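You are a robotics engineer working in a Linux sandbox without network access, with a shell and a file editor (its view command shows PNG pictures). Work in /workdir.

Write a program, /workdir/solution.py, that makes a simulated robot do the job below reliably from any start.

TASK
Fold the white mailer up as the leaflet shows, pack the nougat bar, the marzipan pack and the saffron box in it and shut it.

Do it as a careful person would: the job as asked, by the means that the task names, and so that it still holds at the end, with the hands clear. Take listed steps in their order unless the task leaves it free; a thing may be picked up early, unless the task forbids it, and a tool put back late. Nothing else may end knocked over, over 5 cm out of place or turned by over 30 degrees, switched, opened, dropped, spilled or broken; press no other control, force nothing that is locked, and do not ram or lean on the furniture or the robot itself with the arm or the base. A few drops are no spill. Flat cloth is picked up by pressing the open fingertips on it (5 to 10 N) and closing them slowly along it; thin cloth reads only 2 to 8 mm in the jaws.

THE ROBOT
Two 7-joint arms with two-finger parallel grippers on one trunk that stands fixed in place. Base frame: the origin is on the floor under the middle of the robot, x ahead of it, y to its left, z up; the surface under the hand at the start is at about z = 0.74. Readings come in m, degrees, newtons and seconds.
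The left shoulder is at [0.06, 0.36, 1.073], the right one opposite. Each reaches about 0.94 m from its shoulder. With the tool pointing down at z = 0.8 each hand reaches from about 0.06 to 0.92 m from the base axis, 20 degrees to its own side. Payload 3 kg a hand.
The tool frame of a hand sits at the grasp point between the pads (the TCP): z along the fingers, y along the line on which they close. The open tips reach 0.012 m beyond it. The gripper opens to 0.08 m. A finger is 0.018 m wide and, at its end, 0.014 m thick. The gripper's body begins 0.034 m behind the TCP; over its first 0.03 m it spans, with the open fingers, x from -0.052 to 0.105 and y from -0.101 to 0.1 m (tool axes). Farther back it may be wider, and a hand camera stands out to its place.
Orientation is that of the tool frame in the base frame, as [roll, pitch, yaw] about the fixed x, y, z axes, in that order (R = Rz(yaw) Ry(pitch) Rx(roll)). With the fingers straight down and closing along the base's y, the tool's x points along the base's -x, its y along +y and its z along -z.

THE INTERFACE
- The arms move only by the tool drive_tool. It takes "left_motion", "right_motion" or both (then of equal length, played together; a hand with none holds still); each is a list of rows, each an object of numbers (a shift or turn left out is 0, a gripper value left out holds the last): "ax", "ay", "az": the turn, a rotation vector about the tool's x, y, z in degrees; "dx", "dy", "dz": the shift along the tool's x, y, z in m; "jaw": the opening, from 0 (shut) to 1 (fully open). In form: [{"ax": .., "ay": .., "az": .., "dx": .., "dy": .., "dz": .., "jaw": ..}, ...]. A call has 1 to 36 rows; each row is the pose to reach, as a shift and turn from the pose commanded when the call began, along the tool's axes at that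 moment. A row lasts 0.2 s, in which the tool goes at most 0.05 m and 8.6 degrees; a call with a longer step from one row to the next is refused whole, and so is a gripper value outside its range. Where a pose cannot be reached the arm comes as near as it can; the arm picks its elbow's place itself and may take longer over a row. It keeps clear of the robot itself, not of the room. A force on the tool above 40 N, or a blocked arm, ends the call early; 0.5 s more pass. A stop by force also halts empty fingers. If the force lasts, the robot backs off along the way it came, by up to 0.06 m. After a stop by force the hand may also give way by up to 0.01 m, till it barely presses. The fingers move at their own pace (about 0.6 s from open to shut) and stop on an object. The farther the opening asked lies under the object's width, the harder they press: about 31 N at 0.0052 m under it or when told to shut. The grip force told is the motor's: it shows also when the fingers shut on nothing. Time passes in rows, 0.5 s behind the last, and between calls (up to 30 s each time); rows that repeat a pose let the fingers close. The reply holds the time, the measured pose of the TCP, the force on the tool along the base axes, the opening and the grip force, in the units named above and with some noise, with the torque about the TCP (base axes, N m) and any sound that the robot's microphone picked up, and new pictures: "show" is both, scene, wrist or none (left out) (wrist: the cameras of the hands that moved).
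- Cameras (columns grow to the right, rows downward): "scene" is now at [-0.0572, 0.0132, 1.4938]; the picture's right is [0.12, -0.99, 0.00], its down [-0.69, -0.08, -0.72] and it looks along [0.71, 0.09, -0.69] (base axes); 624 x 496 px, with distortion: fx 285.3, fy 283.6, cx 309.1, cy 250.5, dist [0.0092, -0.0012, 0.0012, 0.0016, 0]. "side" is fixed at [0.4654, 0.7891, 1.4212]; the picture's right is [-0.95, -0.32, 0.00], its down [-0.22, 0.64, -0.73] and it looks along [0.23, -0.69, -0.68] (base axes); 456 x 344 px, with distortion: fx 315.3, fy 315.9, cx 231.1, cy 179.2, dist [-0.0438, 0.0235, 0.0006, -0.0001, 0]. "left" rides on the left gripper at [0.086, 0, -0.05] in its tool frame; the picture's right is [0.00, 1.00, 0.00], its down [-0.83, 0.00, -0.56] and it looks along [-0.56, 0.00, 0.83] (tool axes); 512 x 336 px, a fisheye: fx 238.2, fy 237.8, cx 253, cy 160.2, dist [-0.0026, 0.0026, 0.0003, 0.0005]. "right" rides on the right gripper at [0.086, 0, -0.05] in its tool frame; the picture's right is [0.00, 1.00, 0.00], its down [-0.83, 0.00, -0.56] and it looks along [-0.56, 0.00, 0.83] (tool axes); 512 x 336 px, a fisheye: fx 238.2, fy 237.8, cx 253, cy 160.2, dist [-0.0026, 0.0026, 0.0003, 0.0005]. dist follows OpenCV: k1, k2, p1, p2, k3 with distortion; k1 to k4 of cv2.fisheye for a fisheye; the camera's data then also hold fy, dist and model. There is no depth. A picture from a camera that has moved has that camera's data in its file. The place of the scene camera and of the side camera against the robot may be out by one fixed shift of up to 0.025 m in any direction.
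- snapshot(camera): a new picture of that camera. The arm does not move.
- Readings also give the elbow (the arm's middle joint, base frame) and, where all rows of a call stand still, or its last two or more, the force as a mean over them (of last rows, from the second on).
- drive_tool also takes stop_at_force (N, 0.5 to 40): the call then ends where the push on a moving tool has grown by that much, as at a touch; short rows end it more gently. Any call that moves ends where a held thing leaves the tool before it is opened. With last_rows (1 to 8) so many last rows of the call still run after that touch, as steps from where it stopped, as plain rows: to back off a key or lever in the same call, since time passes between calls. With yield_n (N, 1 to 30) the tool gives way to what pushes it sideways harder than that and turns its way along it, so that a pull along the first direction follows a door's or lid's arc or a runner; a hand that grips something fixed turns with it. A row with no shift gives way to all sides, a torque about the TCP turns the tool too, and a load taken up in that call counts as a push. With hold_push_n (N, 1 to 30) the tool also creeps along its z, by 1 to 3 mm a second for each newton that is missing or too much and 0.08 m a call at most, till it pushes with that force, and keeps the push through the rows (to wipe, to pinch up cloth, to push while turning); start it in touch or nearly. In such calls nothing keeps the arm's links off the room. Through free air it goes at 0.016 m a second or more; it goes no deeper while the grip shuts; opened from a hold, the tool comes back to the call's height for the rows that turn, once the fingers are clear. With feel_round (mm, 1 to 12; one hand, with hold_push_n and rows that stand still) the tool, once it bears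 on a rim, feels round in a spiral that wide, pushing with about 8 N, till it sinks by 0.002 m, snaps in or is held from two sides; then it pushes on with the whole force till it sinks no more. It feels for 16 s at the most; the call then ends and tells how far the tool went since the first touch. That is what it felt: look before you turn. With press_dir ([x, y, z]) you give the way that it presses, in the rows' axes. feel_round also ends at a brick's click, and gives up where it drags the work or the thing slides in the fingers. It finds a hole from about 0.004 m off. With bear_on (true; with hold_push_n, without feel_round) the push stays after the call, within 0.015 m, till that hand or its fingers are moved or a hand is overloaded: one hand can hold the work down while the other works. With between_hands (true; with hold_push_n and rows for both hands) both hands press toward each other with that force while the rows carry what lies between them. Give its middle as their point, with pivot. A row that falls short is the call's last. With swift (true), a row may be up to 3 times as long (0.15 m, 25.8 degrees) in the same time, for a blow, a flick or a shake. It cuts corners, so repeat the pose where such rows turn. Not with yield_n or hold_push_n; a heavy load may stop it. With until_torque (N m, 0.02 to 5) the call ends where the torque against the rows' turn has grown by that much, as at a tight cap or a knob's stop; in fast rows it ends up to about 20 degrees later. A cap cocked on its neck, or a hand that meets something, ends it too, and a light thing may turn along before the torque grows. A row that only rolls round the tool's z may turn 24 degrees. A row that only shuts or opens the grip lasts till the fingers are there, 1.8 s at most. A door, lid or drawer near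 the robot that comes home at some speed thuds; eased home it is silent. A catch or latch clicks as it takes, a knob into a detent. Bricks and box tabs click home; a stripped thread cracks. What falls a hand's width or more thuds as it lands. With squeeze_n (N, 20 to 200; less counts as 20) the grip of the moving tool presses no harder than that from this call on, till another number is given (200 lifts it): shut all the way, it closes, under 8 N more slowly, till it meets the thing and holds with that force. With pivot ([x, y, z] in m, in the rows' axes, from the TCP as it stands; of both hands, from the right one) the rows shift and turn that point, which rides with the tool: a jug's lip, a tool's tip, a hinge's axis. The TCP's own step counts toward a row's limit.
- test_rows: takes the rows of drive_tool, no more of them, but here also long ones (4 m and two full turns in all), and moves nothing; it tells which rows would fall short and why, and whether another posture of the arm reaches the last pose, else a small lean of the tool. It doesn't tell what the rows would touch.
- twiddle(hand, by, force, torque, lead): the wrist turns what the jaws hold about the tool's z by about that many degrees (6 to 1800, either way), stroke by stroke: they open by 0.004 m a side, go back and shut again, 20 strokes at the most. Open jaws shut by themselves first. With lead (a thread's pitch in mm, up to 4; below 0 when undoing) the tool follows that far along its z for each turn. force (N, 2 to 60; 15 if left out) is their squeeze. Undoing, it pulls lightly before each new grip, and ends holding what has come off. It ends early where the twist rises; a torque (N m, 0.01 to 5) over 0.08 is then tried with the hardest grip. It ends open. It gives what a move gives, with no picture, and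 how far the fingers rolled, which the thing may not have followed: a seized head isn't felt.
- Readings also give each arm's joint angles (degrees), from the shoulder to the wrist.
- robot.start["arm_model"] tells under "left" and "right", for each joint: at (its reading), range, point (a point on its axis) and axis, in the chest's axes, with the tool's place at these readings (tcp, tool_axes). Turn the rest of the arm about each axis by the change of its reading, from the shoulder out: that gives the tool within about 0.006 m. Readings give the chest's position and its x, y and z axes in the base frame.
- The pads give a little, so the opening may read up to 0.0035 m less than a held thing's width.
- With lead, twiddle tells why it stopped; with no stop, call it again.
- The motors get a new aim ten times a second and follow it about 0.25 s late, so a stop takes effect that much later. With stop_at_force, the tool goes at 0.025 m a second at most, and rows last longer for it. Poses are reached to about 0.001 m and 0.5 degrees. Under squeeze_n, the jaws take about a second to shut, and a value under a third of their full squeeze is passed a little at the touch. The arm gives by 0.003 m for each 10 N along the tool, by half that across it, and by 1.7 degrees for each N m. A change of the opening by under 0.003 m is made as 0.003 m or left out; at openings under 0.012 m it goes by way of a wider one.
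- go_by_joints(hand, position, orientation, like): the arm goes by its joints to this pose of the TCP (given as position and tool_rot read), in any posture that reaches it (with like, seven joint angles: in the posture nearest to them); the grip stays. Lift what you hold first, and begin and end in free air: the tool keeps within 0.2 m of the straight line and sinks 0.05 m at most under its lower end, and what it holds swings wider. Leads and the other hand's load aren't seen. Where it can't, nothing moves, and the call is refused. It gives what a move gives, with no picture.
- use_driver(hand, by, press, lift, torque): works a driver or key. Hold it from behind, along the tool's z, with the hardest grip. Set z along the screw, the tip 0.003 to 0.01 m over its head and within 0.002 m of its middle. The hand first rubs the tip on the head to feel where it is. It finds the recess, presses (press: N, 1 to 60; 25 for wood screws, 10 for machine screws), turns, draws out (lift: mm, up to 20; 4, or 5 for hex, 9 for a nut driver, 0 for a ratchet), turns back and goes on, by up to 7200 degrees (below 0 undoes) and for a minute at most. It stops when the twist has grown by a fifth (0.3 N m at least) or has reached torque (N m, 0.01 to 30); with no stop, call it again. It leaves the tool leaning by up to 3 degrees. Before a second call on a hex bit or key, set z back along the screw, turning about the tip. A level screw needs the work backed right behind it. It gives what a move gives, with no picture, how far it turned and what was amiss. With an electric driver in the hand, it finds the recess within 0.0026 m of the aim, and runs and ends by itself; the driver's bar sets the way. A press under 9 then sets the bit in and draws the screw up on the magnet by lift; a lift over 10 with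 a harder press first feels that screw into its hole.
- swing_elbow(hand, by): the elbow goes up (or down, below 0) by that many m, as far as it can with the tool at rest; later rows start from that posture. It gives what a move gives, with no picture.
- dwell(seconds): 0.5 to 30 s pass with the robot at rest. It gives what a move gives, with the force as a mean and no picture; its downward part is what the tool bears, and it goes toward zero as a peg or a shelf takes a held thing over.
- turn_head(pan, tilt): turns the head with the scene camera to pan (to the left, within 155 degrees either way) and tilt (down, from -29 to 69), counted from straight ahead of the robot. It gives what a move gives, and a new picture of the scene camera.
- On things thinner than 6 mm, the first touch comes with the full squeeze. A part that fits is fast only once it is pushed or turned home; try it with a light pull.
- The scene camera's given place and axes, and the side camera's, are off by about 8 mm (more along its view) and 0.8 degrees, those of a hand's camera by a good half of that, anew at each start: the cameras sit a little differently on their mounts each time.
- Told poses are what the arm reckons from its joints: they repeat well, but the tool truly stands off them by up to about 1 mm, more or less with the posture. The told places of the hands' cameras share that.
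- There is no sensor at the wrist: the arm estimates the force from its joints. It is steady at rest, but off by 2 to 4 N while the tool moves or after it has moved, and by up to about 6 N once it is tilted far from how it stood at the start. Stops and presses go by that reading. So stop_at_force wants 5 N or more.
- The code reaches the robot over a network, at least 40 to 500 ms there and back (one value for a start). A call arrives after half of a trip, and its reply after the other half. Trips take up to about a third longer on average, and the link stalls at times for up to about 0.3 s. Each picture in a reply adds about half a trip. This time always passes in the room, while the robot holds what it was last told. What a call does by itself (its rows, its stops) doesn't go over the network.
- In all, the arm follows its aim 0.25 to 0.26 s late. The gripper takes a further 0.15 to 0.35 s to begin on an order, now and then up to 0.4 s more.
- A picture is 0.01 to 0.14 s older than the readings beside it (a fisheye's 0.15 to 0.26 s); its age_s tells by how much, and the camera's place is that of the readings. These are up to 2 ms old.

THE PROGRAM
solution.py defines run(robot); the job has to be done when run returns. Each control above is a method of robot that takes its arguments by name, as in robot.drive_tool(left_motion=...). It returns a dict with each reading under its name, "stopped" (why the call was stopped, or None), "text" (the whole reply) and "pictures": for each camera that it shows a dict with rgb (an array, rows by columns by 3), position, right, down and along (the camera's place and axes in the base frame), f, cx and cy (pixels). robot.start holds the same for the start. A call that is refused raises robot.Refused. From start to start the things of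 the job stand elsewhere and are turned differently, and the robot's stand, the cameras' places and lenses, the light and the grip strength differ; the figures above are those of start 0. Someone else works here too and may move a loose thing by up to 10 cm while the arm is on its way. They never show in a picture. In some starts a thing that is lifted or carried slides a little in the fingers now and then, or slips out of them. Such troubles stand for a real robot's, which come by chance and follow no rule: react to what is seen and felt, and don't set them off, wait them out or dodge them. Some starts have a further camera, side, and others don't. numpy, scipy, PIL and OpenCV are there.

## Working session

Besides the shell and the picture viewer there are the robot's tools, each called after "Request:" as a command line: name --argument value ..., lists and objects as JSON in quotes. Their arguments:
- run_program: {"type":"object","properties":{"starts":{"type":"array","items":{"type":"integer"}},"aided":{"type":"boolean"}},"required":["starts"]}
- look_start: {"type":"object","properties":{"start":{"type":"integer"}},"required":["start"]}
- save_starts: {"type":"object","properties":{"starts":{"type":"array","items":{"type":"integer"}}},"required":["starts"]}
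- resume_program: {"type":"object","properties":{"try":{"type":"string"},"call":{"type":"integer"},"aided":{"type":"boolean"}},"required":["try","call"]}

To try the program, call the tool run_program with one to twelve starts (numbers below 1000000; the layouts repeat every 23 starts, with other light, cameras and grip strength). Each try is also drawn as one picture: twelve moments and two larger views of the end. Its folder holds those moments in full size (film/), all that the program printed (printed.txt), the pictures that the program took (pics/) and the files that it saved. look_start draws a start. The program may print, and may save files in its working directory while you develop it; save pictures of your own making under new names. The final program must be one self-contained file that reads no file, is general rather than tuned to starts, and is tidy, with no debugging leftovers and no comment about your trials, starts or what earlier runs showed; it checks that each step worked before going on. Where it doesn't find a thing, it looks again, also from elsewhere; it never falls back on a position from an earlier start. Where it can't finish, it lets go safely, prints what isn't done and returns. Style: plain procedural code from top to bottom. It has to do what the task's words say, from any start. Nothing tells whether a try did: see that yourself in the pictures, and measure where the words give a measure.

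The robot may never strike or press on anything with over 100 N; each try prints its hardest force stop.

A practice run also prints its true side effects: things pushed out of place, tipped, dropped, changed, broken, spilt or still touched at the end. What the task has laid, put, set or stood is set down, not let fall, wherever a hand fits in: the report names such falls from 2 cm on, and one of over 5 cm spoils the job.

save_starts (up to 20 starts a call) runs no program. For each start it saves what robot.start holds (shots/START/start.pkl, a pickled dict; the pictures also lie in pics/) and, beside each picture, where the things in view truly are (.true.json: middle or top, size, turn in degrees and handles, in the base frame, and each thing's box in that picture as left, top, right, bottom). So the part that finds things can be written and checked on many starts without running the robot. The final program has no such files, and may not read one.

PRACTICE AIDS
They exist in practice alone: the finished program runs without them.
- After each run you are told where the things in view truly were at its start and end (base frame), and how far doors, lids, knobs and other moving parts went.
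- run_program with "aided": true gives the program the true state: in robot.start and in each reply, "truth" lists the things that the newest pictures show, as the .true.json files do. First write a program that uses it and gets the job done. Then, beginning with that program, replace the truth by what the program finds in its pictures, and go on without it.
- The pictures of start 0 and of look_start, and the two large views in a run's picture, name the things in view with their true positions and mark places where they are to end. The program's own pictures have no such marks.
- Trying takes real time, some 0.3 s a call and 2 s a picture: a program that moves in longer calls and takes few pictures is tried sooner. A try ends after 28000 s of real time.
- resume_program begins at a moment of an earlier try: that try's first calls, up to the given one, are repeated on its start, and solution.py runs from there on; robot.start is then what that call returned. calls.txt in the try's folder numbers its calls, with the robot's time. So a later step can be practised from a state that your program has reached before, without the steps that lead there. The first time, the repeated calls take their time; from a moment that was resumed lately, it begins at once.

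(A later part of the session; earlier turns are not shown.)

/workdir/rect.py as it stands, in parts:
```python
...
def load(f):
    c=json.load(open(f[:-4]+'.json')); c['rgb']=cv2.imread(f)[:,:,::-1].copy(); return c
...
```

```bash
cd /workdir && cat close.py job.py
```

```text
# ---------------------------------------------------------------- packing

# name: length, width, height; then how it is lowered in: its place, the camera's side, the hand's roll and pitch
GOODS = {'marzipan pack': ((100, 50, 18), ((-33, 1, 20), 270, -8, 8)),
         'saffron box': ((60, 42, 17), ((38, -10, 20), 270, 8, 8)),
         'nougat bar': ((120, 45, 17), ((0, 1, 36), 0, 12, 0))}
OFF_CENTRE = {'marzipan pack': 11}  # it has to reach the back wall before the hand does
OVER_BOX = tool((0, -45, 160), 270)


def good_colours(view, near, reach, cell, broad=True, hidden=True):
    """A level grid through near, how clearly each cell shows neither tray nor wood, and which good its colours suggest."""
    def gap(colour):
        warm, yellow = np.moveaxis(tint - colour, -1, 0)
        return np.hypot(warm - 0.35 * yellow, 0.4 * yellow)

    def around(mask):
        return ndimage.maximum_filter(ndimage.uniform_filter(mask * 1.0, int(12 / cell)) > 0.6, int(44 / cell))

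    grid = near + np.stack(np.broadcast_arrays(*np.mgrid[-reach:reach:cell, -reach:reach:cell], 0), -1)
    eye, tint = lens_pose(view)[:3, 3], np.nan_to_num(sample(view, 'tint', grid))
    mailer = meets_card(stacked_frames(S['box'], S['angles']), eye, grid.reshape(-1, 3), np.inf).reshape(grid.shape[:2])
    tint[ndimage.maximum_filter(mailer & hidden, int(16 / cell)) | ~(on_table('to_edge', eye, grid) > 0)] = 0
    green = np.median(np.vstack([tint[gap(TRAY) < 0.045], TRAY]), axis=0)
    red, purple, cream = (tint[..., 0] > 0.15) & (tint[..., 1] > -0.35), tint[..., 1] < -0.42, True
    if broad:
        red, purple = around(red), around(purple)
        cream = (gap((-0.15, -0.19)) < 0.09) & ~red & ~purple & (on_table('to_tall', eye, grid) > 0)
    return (grid, np.clip(np.minimum(gap(green), gap((0, 0))) / 0.03 - 1, 0, 1),
            {'marzipan pack': red, 'saffron box': purple, 'nougat bar': cream})


def find_good(view, name, near, reach):
    """The frame on top of a good, searched for in the level plane through near; None if it is not there."""
    length, width, height = GOODS[name][0]
    corners = np.array([(-1, -1, 0), (1, -1, 0), (1, 1, 0), (-1, 1, 0)]) * (length / 2, width / 2, 0)
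    grid, foreign, colours = good_colours(view, near, reach + 80, 2.5)
    score, index, rough = best_match(foreign * colours[name], [corners[:, :2]], range(0, 180, 6), 2.5, 8)
    if score < 0.4:
        return None
    near, eye = grid[index], lens_pose(view)[:3, 3]
    grid, foreign, colours = good_colours(view, near, length / 2 + 35, 1, broad=False)
    fits = []
    for yaw in rough + np.r_[-9:9.1:1.5, 81:99.1:1.5]:
        top = apply(turn(Z, yaw), corners)
        underside = top + (eye - near - top) * height / (eye[2] - near[2] + height)
        outline = cv2.convexHull(np.vstack([top, underside])[:, :2].astype(np.float32))[:, 0]
        fits.append(best_match(foreign * (1 + colours[name]), [outline], [0], 1, 5)[:2] + (yaw,))
    _, index, yaw = max(fits)
    return shift(grid[index]) @ turn(Z, yaw)


def crowding(view, top, name):
    """On each side of a good, how much of the room for a finger is taken by something else."""
    width = GOODS[name][0][1]
    grid, foreign, _ = good_colours(view, top[:3, 3], 70, 1, broad=False)
    x, y, _ = np.moveaxis(apply(inv(top), grid), -1, 0)
    return [foreign[(np.abs(x) < 20) & (np.abs(side * y - width / 2 - 16) < 8)].mean() for side in (-1, 1)]


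def on_tray(place):
    return least('to_any', level(place, 0)[None], [(0, 0, 0)])[0] < 0


def astride_good(top):
    """The easier way round to grasp a good across its width, 4 mm above its underside; the hand leans only to reach far."""
    poses = [tool((*top[:2, 3], TABLE + 4 + 6 * on_tray(top[:2, 3])), heading(top) + half) for half in (0, 180)]
    pose = min(poses, key=lambda T: min(strain('right', T), 5) + abs(heading(T) % 360 - 210) / 200)
    leans = [(pose @ turn(X, roll) @ turn(Y, pitch), abs(roll) / 6 + abs(pitch) / 12)
             for roll in (-5, 0, 5) for pitch in range(-24, 25, 4)]
    return min(leans, key=lambda lean: lack(-posture('right', lean[0])[1], -698, 4) + lean[1])[0]


def search_good(name):
    """Look for a good over the tray, then over the rest of the table."""
    middle = S['tray'].mean(0) if len(S['tray']) else GRID[90, 110]
    for x, y in (middle[:2], middle[:2] - (100, 0), (middle[:2] + S['box'][:2, 3]) / 2, S['box'][:2, 3]):
        swing({'right': tool((np.clip(x - 50, 400, 680), y, TABLE + 220), 180)}, 200)
        top = find_good(picture('right'), name, np.array([x, y, TABLE + 6 + GOODS[name][0][2]]), 220)
        if top is not None:
            return top
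    return None


def draw_aside(top, side):
    """Slide a good toward one of its sides, with the shut fingertips on it."""
    pose = astride_good(top)
    start = shift(top[:3, 3] - 6 * side * top[:3, 1] + 3 * Z - pose[:3, 3]) @ pose
    swing({'right': above(start, 15)}, jaw={'right': 0})
    move({'right': start}, stop_at_force=7)
    move({'right': [S['right']] * 5 + [shift(26 * side * top[:3, 1]) @ S['right']]}, step=3, hold_push_n=6)
    S['right'] = measured('right')
    lift_off('right', 100)


def pick(name, top):
    """Grasp a good and lift it a little; False if it is not in the hand then."""
    (length, width, height), (*_, pitch) = GOODS[name]
    middle = astride_good(top)
    for _ in range(4):
        swing({'right': middle @ shift(35 - length / 2, 0, -100)}, 100, jaw={'right': width + 18})
        view = picture('right')
        top = find_good(view, name, middle[:3, 3] + (height - 4) * Z, 60)
        if top is None:
            return False
        before, middle = middle, astride_good(top)
        if np.linalg.norm((middle - before) @ (50, 0, 0, 1)) < 15:
            break
    taken = crowding(view, top, name)
    if max(taken) > 0.4:
        draw_aside(top, np.sign(taken[0] - taken[1]))
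        return False
    grasp = middle @ shift(OFF_CENTRE.get(name, 0)) @ turn(Y, pitch)
    swing({'right': above(grasp, 24)})
    if move({'right': grasp}, stop_at_force=7):
        lift_off('right', 1.5)
    if S['right'][2, 3] < grasp[2, 3] + 8:
        grip('right', 0, squeeze_n=20)
        if abs(opening('right') - width) < 5:
            move({'right': above(grasp, 30)}, step=20)
            return abs(opening('right') - width) < 5
        grip('right', width + 18)
    lift_off('right', 100)
    return False


def marzipan_offset(pitch):
    """Where the middle of the held marzipan pack is, from the fingers toward the hand's camera."""
    ends = np.arange(22, 80, 0.5)
    underside = [[(x, y, 4) for x in ends] for y in range(-15, 16, 5)]
    red = sample(picture('right'), 'tint', apply(S['right'] @ turn(Y, -pitch), underside))[..., 0] > 0.1
    return ends[red.mean(0) > 0.5].max(initial=22) - 50


def carry_round_lid():
    """From behind the box, bring the right hand to its side, clear of the open lid."""
    u, v, _ = local('right')[:3, 3]
    for aside in ((max(abs(u), 230), v), (230, 10)) if v > 20 else ():
        place = apply(S['box'], (np.copysign(aside[0], u), aside[1], 100))
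        swing({'right': shift(place - S['right'][:3, 3]) @ S['right']}, 100, step=25)


def lay_in(name):
    """Bring the held good into the box and let it go there; False if it is not in then."""
    (_, width, _), (place, camera, roll, pitch) = GOODS[name]
    taken = S['right']
    hover = tool((*place[:2], 100), camera) @ turn(Y, pitch)
    carry_round_lid()
    for _ in range(3):
        expected = S['box']
        swing({'right': expected @ hover}, 100, step=25, twist=6)
        if abs(opening('right') - width) > 5:
            return False
        locate('right', 'left')
        if apart(S['box'], expected) > 20:
            continue
        offset = marzipan_offset(pitch) if name == 'marzipan pack' else 0
        if not -23 < offset < 1:
            break
        goal = tool(place, camera) @ turn(X, roll) @ shift(-offset) @ turn(Y, pitch)
        work({'right': above(goal, 65)})
        work({'right': goal}, stop_at_force=7)
        if local('right')[2, 3] < place[2] + 12:
            work({'right': shift(0, 6) @ local('right')}, step=2)  # out of the way of the tuck flap
            grip('right', width + 7)
            work({'right': [above(goal, 70), OVER_BOX]})
            locate('right')
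            return True
        lift_off('right', 100 - local('right')[2, 3])
    swing({'right': above(taken, 15)}, 215, step=25, twist=6)
    set_down('right')
    return False


def set_down(hand):
    move({hand: above(S[hand], TABLE + 4 - S[hand][2, 3])}, stop_at_force=7)
    grip(hand, opening(hand) + 10)
    lift_off(hand, 100)


def shown_in_box(hand, *names):
    """How much of the box's floor has the colours of these goods, as the hand's camera sees it."""
    grid, _, colours = good_colours(picture(hand), apply(S['box'], (0, 0, 21)), 100, 2.5, hidden=False)
    u, v, _ = np.moveaxis(apply(inv(S['box']), grid), -1, 0)
    return sum(colours[name][(np.abs(u) < 85) & (np.abs(v) < 50)].mean() for name in names)


def pack(name):
    for _ in range(8):
        top = search_good(name)
        if top is None:
            swing({'right': S['box'] @ tool((0, 50, 170), 270)}, 170)
            if shown_in_box('right', name) > 0.12:
                return
        elif pick(name, top) and lay_in(name):
            return
    raise Trouble('the %s could not be packed' % name)


def pack_goods():
    slide('left', last_place())
    leave_side('left')
    locate('left')
    move({'left': shift(0, 80, 40) @ S['left']})
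    travel('left', tool((540, S['box'][1, 3] + 300, TABLE + 270), 130))
    for name in GOODS:
        pack(name)


# ---------------------------------------------------------------- shutting

def wing_hold(side, lid, wing, under=0):
    return (crease('back', 89) @ crease('lid', lid) @ crease(('wing', side), wing)
            @ shift(114 * side, 180, 1.5 - under) @ tool((0, 0, 0), 38 * side - 90, 90, 90 - 52 * side))


def astride_wing(side, lid, out, behind=0, skew=25, up=77):
    """One finger lies behind the lid, the other holds the wing square to it."""
    T = turn(X, -0.45 * (lid + 10)) @ turn(Y, side * skew) @ tool((0, 0, 0), side * 40 - 90, 90, 90 - side * 50)
    ahead = np.sign(T[2, 1])
    front, rear = [apply(T, [(x, ahead * k * (20 + y), -z) for x in (-9, 9) for y in (0, 14) for z in (0, 18)])
                   for k in (1, -1)]
    place = (side * (88.5 + out - (side * front[:, 0]).min()), 123.5 + up - front[:, 1].mean(), -behind - rear[:, 2].max())
    return crease('back', 89) @ crease('lid', lid) @ shift(np.array(place)) @ T


def last_place():
    scenes = [{hand: [wing_hold(side, -34, 0, 22) @ shift(0, 0, -60), wing_hold(side, 50, 0), astride_wing(side, -8, 80, 6, 0),
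                      astride_wing(side, 50, 0)] for side, hand in HANDS.items()}, {'left': [astride_side(1, 24)]},
              {'right': [OVER_BOX, tool((-33, 1, 100), 270), tool((0, 1, 100), 0)]},
              {'left': [wing_hold(-1, -25, 0)], 'right': [wing_hold(1, -25, 105)]},
              {'left': [wing_hold(-1, -25, 105)], 'right': [wing_hold(1, -25, 35)]}]
    room_to_pick = [(u, v, 0) for u in (-150, 150) for v in (60, 130)]
    return best_place((570, 100, -90), range(-130, -49, 10), scenes, np.vstack([shape(S['angles']), room_to_pick]),
                      [(-80, -25), (80, -25), (0, 40)])


def both_jaws(width):
    return dict.fromkeys(HANDS.values(), width)


def grip_both(width):
    move({hand: [S[hand]] * 2 for hand in HANDS.values()}, jaw=both_jaws(width), squeeze_n=200)


def let_go_both():
    grip_both(40)
    move({hand: S[hand] @ shift(0, 0, -70) for hand in HANDS.values()})


def pinch_wings():
    holds = {hand: wing_hold(side, -34, 0, 22) for side, hand in HANDS.items()}
    for _ in range(4):
        swing({hand: S['box'] @ above(hold, 75) @ shift(0, 0, -70) for hand, hold in holds.items()}, 200, jaw=both_jaws(80))
        locate('right', 'left')
        if apart(S['box'], S['place']) > 50:
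            park('left')
            take_hold('right', front_hold(pinch(40), 88))
            slide('right', S['place'])
            let_go('right', 130)
            continue
        work({hand: [holds[hand] @ shift(0, 0, -60), holds[hand], wing_hold(side, -34, 0)] for side, hand in HANDS.items()}, step=15)
        grip_both(0)
        if holds_card('left') and holds_card('right'):
            return
        let_go_both()
    raise Trouble('the wings could not be grasped')


def fold_wings():
    """Pinch both wings, bend the lid forward and back with them, and fold each in turn."""
    pinch_wings()
    stages = route([(-34, 0, 0), (50, 0, 0), (-25, 0, 0), (-25, 0, 105), (-25, 0, 35), (-25, 105, 35), (-8, 48, 48)], 5)
    work({hand: [wing_hold(side, stage[0], stage[1 + (side > 0)]) for stage in stages] for side, hand in HANDS.items()},
         step=15, twist=5)
    if not (holds_card('left') and holds_card('right')):
        raise Trouble('a wing slipped from the fingers')
    let_go_both()
    S['angles'].update({'lid': -5, 'flap': 51, ('wing', -1): 48, ('wing', 1): 48})
    look('right', 'left')


def nearer_side():
    """The side whose hand reaches over the upright lid more easily."""
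    return min(HANDS, key=lambda side: strain(HANDS[side], S['box'] @ mirrored(side, tool((0, 70, 250), 0))) - 0.1 * side)


def crush_flap():
    """Fold the flap flat against the upright lid between the fingers, so that it stays square."""
    def on_flap(flap):
        return mirrored(side, tool(apply(upright @ crease('flap', flap), (0, 269, 0)) + 32 * Y, 0))

    def astride(width):
        return mirrored(side, tool(apply(upright, (0, 200, 0)) + (4 - width / 2) * Y, 0))

    side, upright = nearer_side(), crease('back', 89) @ crease('lid', -5)
    hand, other = HANDS[side], HANDS[-side]
    start = local(hand)
    move({other: S[other] @ shift(0, 0, -45), hand: above(S[hand], 60)}, jaw={hand: 64})
    elbows_up()
    for _ in range(3):
        work({hand: above(on_flap(50), 35)})
        if not work({hand: [on_flap(flap) for flap in range(50, 131, 10)]}, stop_at_force=18):
            break
        lift_off(hand, 240 - local(hand)[2, 3])
        locate(hand, other, ranges={'lid': (-25, 15)})
    else:
        raise Trouble('the flap does not fold')
    for width in (44, 34, 24, 56):
        work({hand: [astride(width)] * 2}, jaw={hand: width})
    work({hand: above(astride(56), 80)}, step=15)
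    work({hand: [above(start, 50), start]})
    S['angles'].update(lid=0.1, flap=85)


def tuck_wings():
    """Squeeze the wings square and tip the lid forward until they are inside the side walls; False if they jam."""
    def both(*points, **options):
        return work({hand: [astride_wing(side, *point) for point in points] for side, hand in HANDS.items()}, **options)

    start = np.clip(S['angles']['lid'] - 5, -15, 1)
    S['angles'].update({('wing', -1): 48, ('wing', 1): 48})
    swing({hand: S['box'] @ astride_wing(side, start, 80, 6, 0) for side, hand in HANDS.items()}, 200, jaw=both_jaws(46))
    elbows_up()
    expected = S['box']
    locate('right', 'left')
    across = (inv(S['box']) @ expected)[0, 3]
    S['box'] = S['box'] @ shift(0.75 * across * (abs(across) < 12))  # from the sides, small shifts across can hardly be told
    both((start, 80, 6, 0), (start, 45, 6, 0), step=15)
    if (both((start, 20, 6, 0), (start, -1, 6, 0), step=3, stop_at_force=14)
            or both((start, -1.5, 6, 12), twist=3) or both((start, -1, 3, 25), twist=3, jaw=both_jaws(40))
            or both(*[(lid, -1, 0, 25, 77 - 0.12 * lid) for lid in range(5, 51, 5)], step=4, stop_at_force=16)):
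        return False
    both((50, 4, 0, 25, 71), step=2)
    S['angles'].update({'lid': 44, ('wing', -1): 90, ('wing', 1): 90})
    return True


def leave_wing(side):
    hand = HANDS[side]
    work({hand: [shift(side * out, 1, up) @ local(hand) for out, up in ((26, 4), (66, 45))]}, step=15)


def tuck_flap(side, lid_held):
    """With one finger on the lid and one on the flap, steer the flap in behind the front wall; False if it jams."""
    def on_flap(flap, lid):
        front = apply(crease('back', 90) @ crease('lid', 46) @ crease('flap', flap), (12, 268, 0))
        return mirrored(side, turn(X, lid - 46, (0, 56.5, 68.5)) @ tool(front, 0, 5, 270, (0, 21, 0)))

    def behind_edge(lid):
        return mirrored(side, tool(apply(crease('back', 90) @ crease('lid', lid), (12, 192, 0)) - 30 * Y, 0))

    hand, start = HANDS[side], np.clip(S['angles']['lid'] - 3, 46, 54)
    swing({hand: S['box'] @ above(on_flap(75, start), 85)}, 210, jaw={hand: 42})
    if work({hand: above(on_flap(75, start), 40)}, stop_at_force=14):
        return False
    look(hand)
    if work({hand: [on_flap(flap, start) for flap in (75, 85, 95)]}, step=5, stop_at_force=14):
        return False
    if lid_held:
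        leave_wing(-side)
    if work({hand: [on_flap(flap, start) for flap in (102, 109, 114, 119)]
             + [on_flap(119, lid) for lid in np.linspace(start, 67, 6)[1:]]}, step=3.5, stop_at_force=14):
        return False
    work({hand: behind_edge(69)}, jaw={hand: 60}, twist=5)
    return not work({hand: [behind_edge(lid) for lid in (75, 80, 85)]}, step=2, stop_at_force=14)


def press_lid(side):
    """Press on the lid's front; False if the fingers do not get down to the box's top."""
    hand = HANDS[side]
    swing({hand: S['box'] @ mirrored(side, tool((0, -35, 120), 0))}, 120, jaw={hand: 0})
    work({hand: mirrored(side, tool((0, -35, 66), 0))}, step=2.5, stop_at_force=18)
    S['angles'].update(lid=90, flap=90)
    return local(hand)[2, 3] < 76


def shut_lid():
    """Tuck in the wings and the flap and press the lid down; the lid's angle tells how far that has got."""
    side = nearer_side()
    hand, other = HANDS[side], HANDS[-side]
    for _ in range(5):
        wings_out = S['angles']['lid'] < 30
        going = not wings_out or tuck_wings()
        if wings_out:
            leave_wing(side)
        if going and S['angles']['lid'] < 75:
            going = tuck_flap(side, wings_out)
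            lift_off(hand, 40)
        going = going and press_lid(side)
        if abs(local(other)[0, 3]) < 130:
            leave_wing(-side)
        swing({hand: S['box'] @ mirrored(side, tool((90, -10, 215), 0))}, 215)
        park(other)
        gaping = shown_in_box(hand, 'marzipan pack', 'saffron box') > 0.03
        S['angles'].update({('wing', each): 48 if gaping else 90 for each in HANDS})
        locate(hand, ranges={'lid': (-15, 15) if gaping else (36, 93)})
        if going and S['angles']['lid'] > 85:
            return
    raise Trouble('the lid does not stay shut')


# ---------------------------------------------------------------- the job

STEPS = [(survey, 'finding the mailer'), (take_blank, 'raising the front wall'), (fold_front, 'folding the front wall'),
         (fold_back, 'folding the back wall'), (fold_left_ears, 'folding the left ears'),
         (close_left_side, 'rolling in the left wall'), (fold_right_ears, 'folding the right ears'),
         (close_right_side, 'rolling in the right wall'), (pack_goods, 'packing the goods'),
         (fold_wings, 'folding the wings'), (crush_flap, 'folding the flap'), (shut_lid, 'shutting the lid')]


def let_go_safely(hand):
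    S[hand] = measured(hand)
    if S['reply'][hand + '_finger_force'] > 8 and opening(hand) > 30:
        set_down(hand)
    elif S[hand][2, 3] < TABLE + 200 or holds_card(hand):
        grip(hand, max(opening(hand), 30))
        back_off(hand, 100)


def run(robot):
    S.update(robot=robot, reply=robot.start, wood={}, clicks=0, box=np.eye(4))
    S.update({hand: measured(hand) for hand in HANDS.values()})
    for k, (step, _) in enumerate(STEPS):
        try:
            step()
        except Exception as trouble:
            print('Stopped: %s. Not done: %s.' % (trouble, ', '.join(words for _, words in STEPS[k:])))
            for hand in HANDS.values():
                try:
                    let_go_safely(hand)
                except (Trouble, robot.Refused) as trouble:
                    print('The %s hand could not be drawn clear: %s.' % (hand, trouble))
            return
    print('The mailer is folded, packed and shut.')
```

```bash
cd /workdir && grep -n -B4 -A5 "force" runs/125_start103/moves.txt | grep -v "^--" | sed -E 's/\[ *-?[0-9]+( +-?[0-9]+){6}\]//g; s/ +/ /g' | grep roll_in | cut -c1-260 | head -24; cat runs/125_start103/printed.txt | tail -3; python3 - <<'P'
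import pickle,glob
v=[]
for f in sorted(glob.glob('/workdir/runs/1[12]*/look_*_take_flap.pkl')):
    d=pickle.load(open(f,'rb'))
    if ('outer',-1) in d['seen']: v.append(round(d['tangles']['outer',-1]))
print(v)
P
```

```text
86-116 roll_in/roll_in l[ 45 80 209] F[-1 0 -1] w3 r[-94 -5 29] F[0 0 1] w10 
87-117 roll_in/roll_in l[ 44 79 208] F[-3 0 -4] w3 r[-94 -3 26] F[-3 -8 26] w10 
88-118 roll_in/roll_in l[ 45 80 210] F[-2 1 1] w3 r[-95 -5 29] F[ 0 -2 0] w24 
89-119 roll_in/roll_in l[ 45 80 210] F[-2 0 1] w3 r[-94 -5 29] F[ 1 -2 0] w11 
90:120 roll_in/roll_in l[ 45 80 208] F[-2 -1 1] w3 r[-93 -3 24] F[ 0 -1 2] w11 stopped in row 16 (right hand): the force on the tool passed its limit at 46 N (the readings are from after the stop); the commanded pose is now the measured one heard: click, click
91-121 roll_in/roll_in l[ 45 80 208] F[ 0 -1 2] w3 r[-94 -5 27] F[0 0 1] w25 
92-122 roll_in/roll_in l[ 45 80 208] F[ 0 -1 2] w3 r[-94 -5 24] F[ 1 -1 2] w25 
93-123 grip/roll_in l[ 44 80 208] F[-3 -2 2] w3 r[-94 -5 24] F[ 3 -1 5] w9 
124-165 roll_in/roll_in l[94 -6 30] F[-4 1 2] w12 r[-65 -59 44] F[ 3 3 -2] w3 
125-166 roll_in/roll_in l[94 -6 26] F[ 1 6 32] w12 r[-65 -59 44] F[ 3 1 -3] w3 
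126-167 roll_in/roll_in l[95 -6 28] F[-1 0 -1] w24 r[-66 -59 45] F[ 1 1 -2] w3 
127-168 roll_in/roll_in l[94 -6 28] F[-3 1 -2] w11 r[-65 -59 45] F[ 3 1 -1] w3 
128:169 roll_in/roll_in l[94 -6 26] F[-2 0 2] w11 r[-66 -59 44] F[ 1 1 -1] w3 stopped in row 14 (left hand): the force on the tool changed by as much as was asked; the commanded pose now lies on the row's line, as far along as the tool got
129-170 roll_in/roll_in l[96 -5 28] F[-1 1 -2] w24 r[-66 -60 44] F[ 0 0 -1] w3 
130-171 roll_in/roll_in l[96 -5 28] F[-4 0 -1] w9 r[-64 -59 44] F[ 2 0 -1] w3 
131:172 roll_in/roll_in l[95 -5 24] F[-2 1 4] w10 r[-64 -59 44] F[ 0 0 -1] w3 stopped in row 16 (left hand): the force on the tool changed by as much as was asked; the commanded pose now lies on the row's line, as far along as the tool got heard: click, click
132-173 roll_in/roll_in l[96 -5 28] F[-1 2 0] w25 r[-65 -59 44] F[-2 0 0] w3 
133-174 roll_in/roll_in l[96 -5 24] F[0 2 2] w25 r[-65 -59 44] F[-2 1 0] w3 
134-175 grip/roll_in l[96 -5 24] F[-2 1 2] w9 r[-64 -59 44] F[0 1 0] w3 
The mailer is folded, packed and shut.
[]
```

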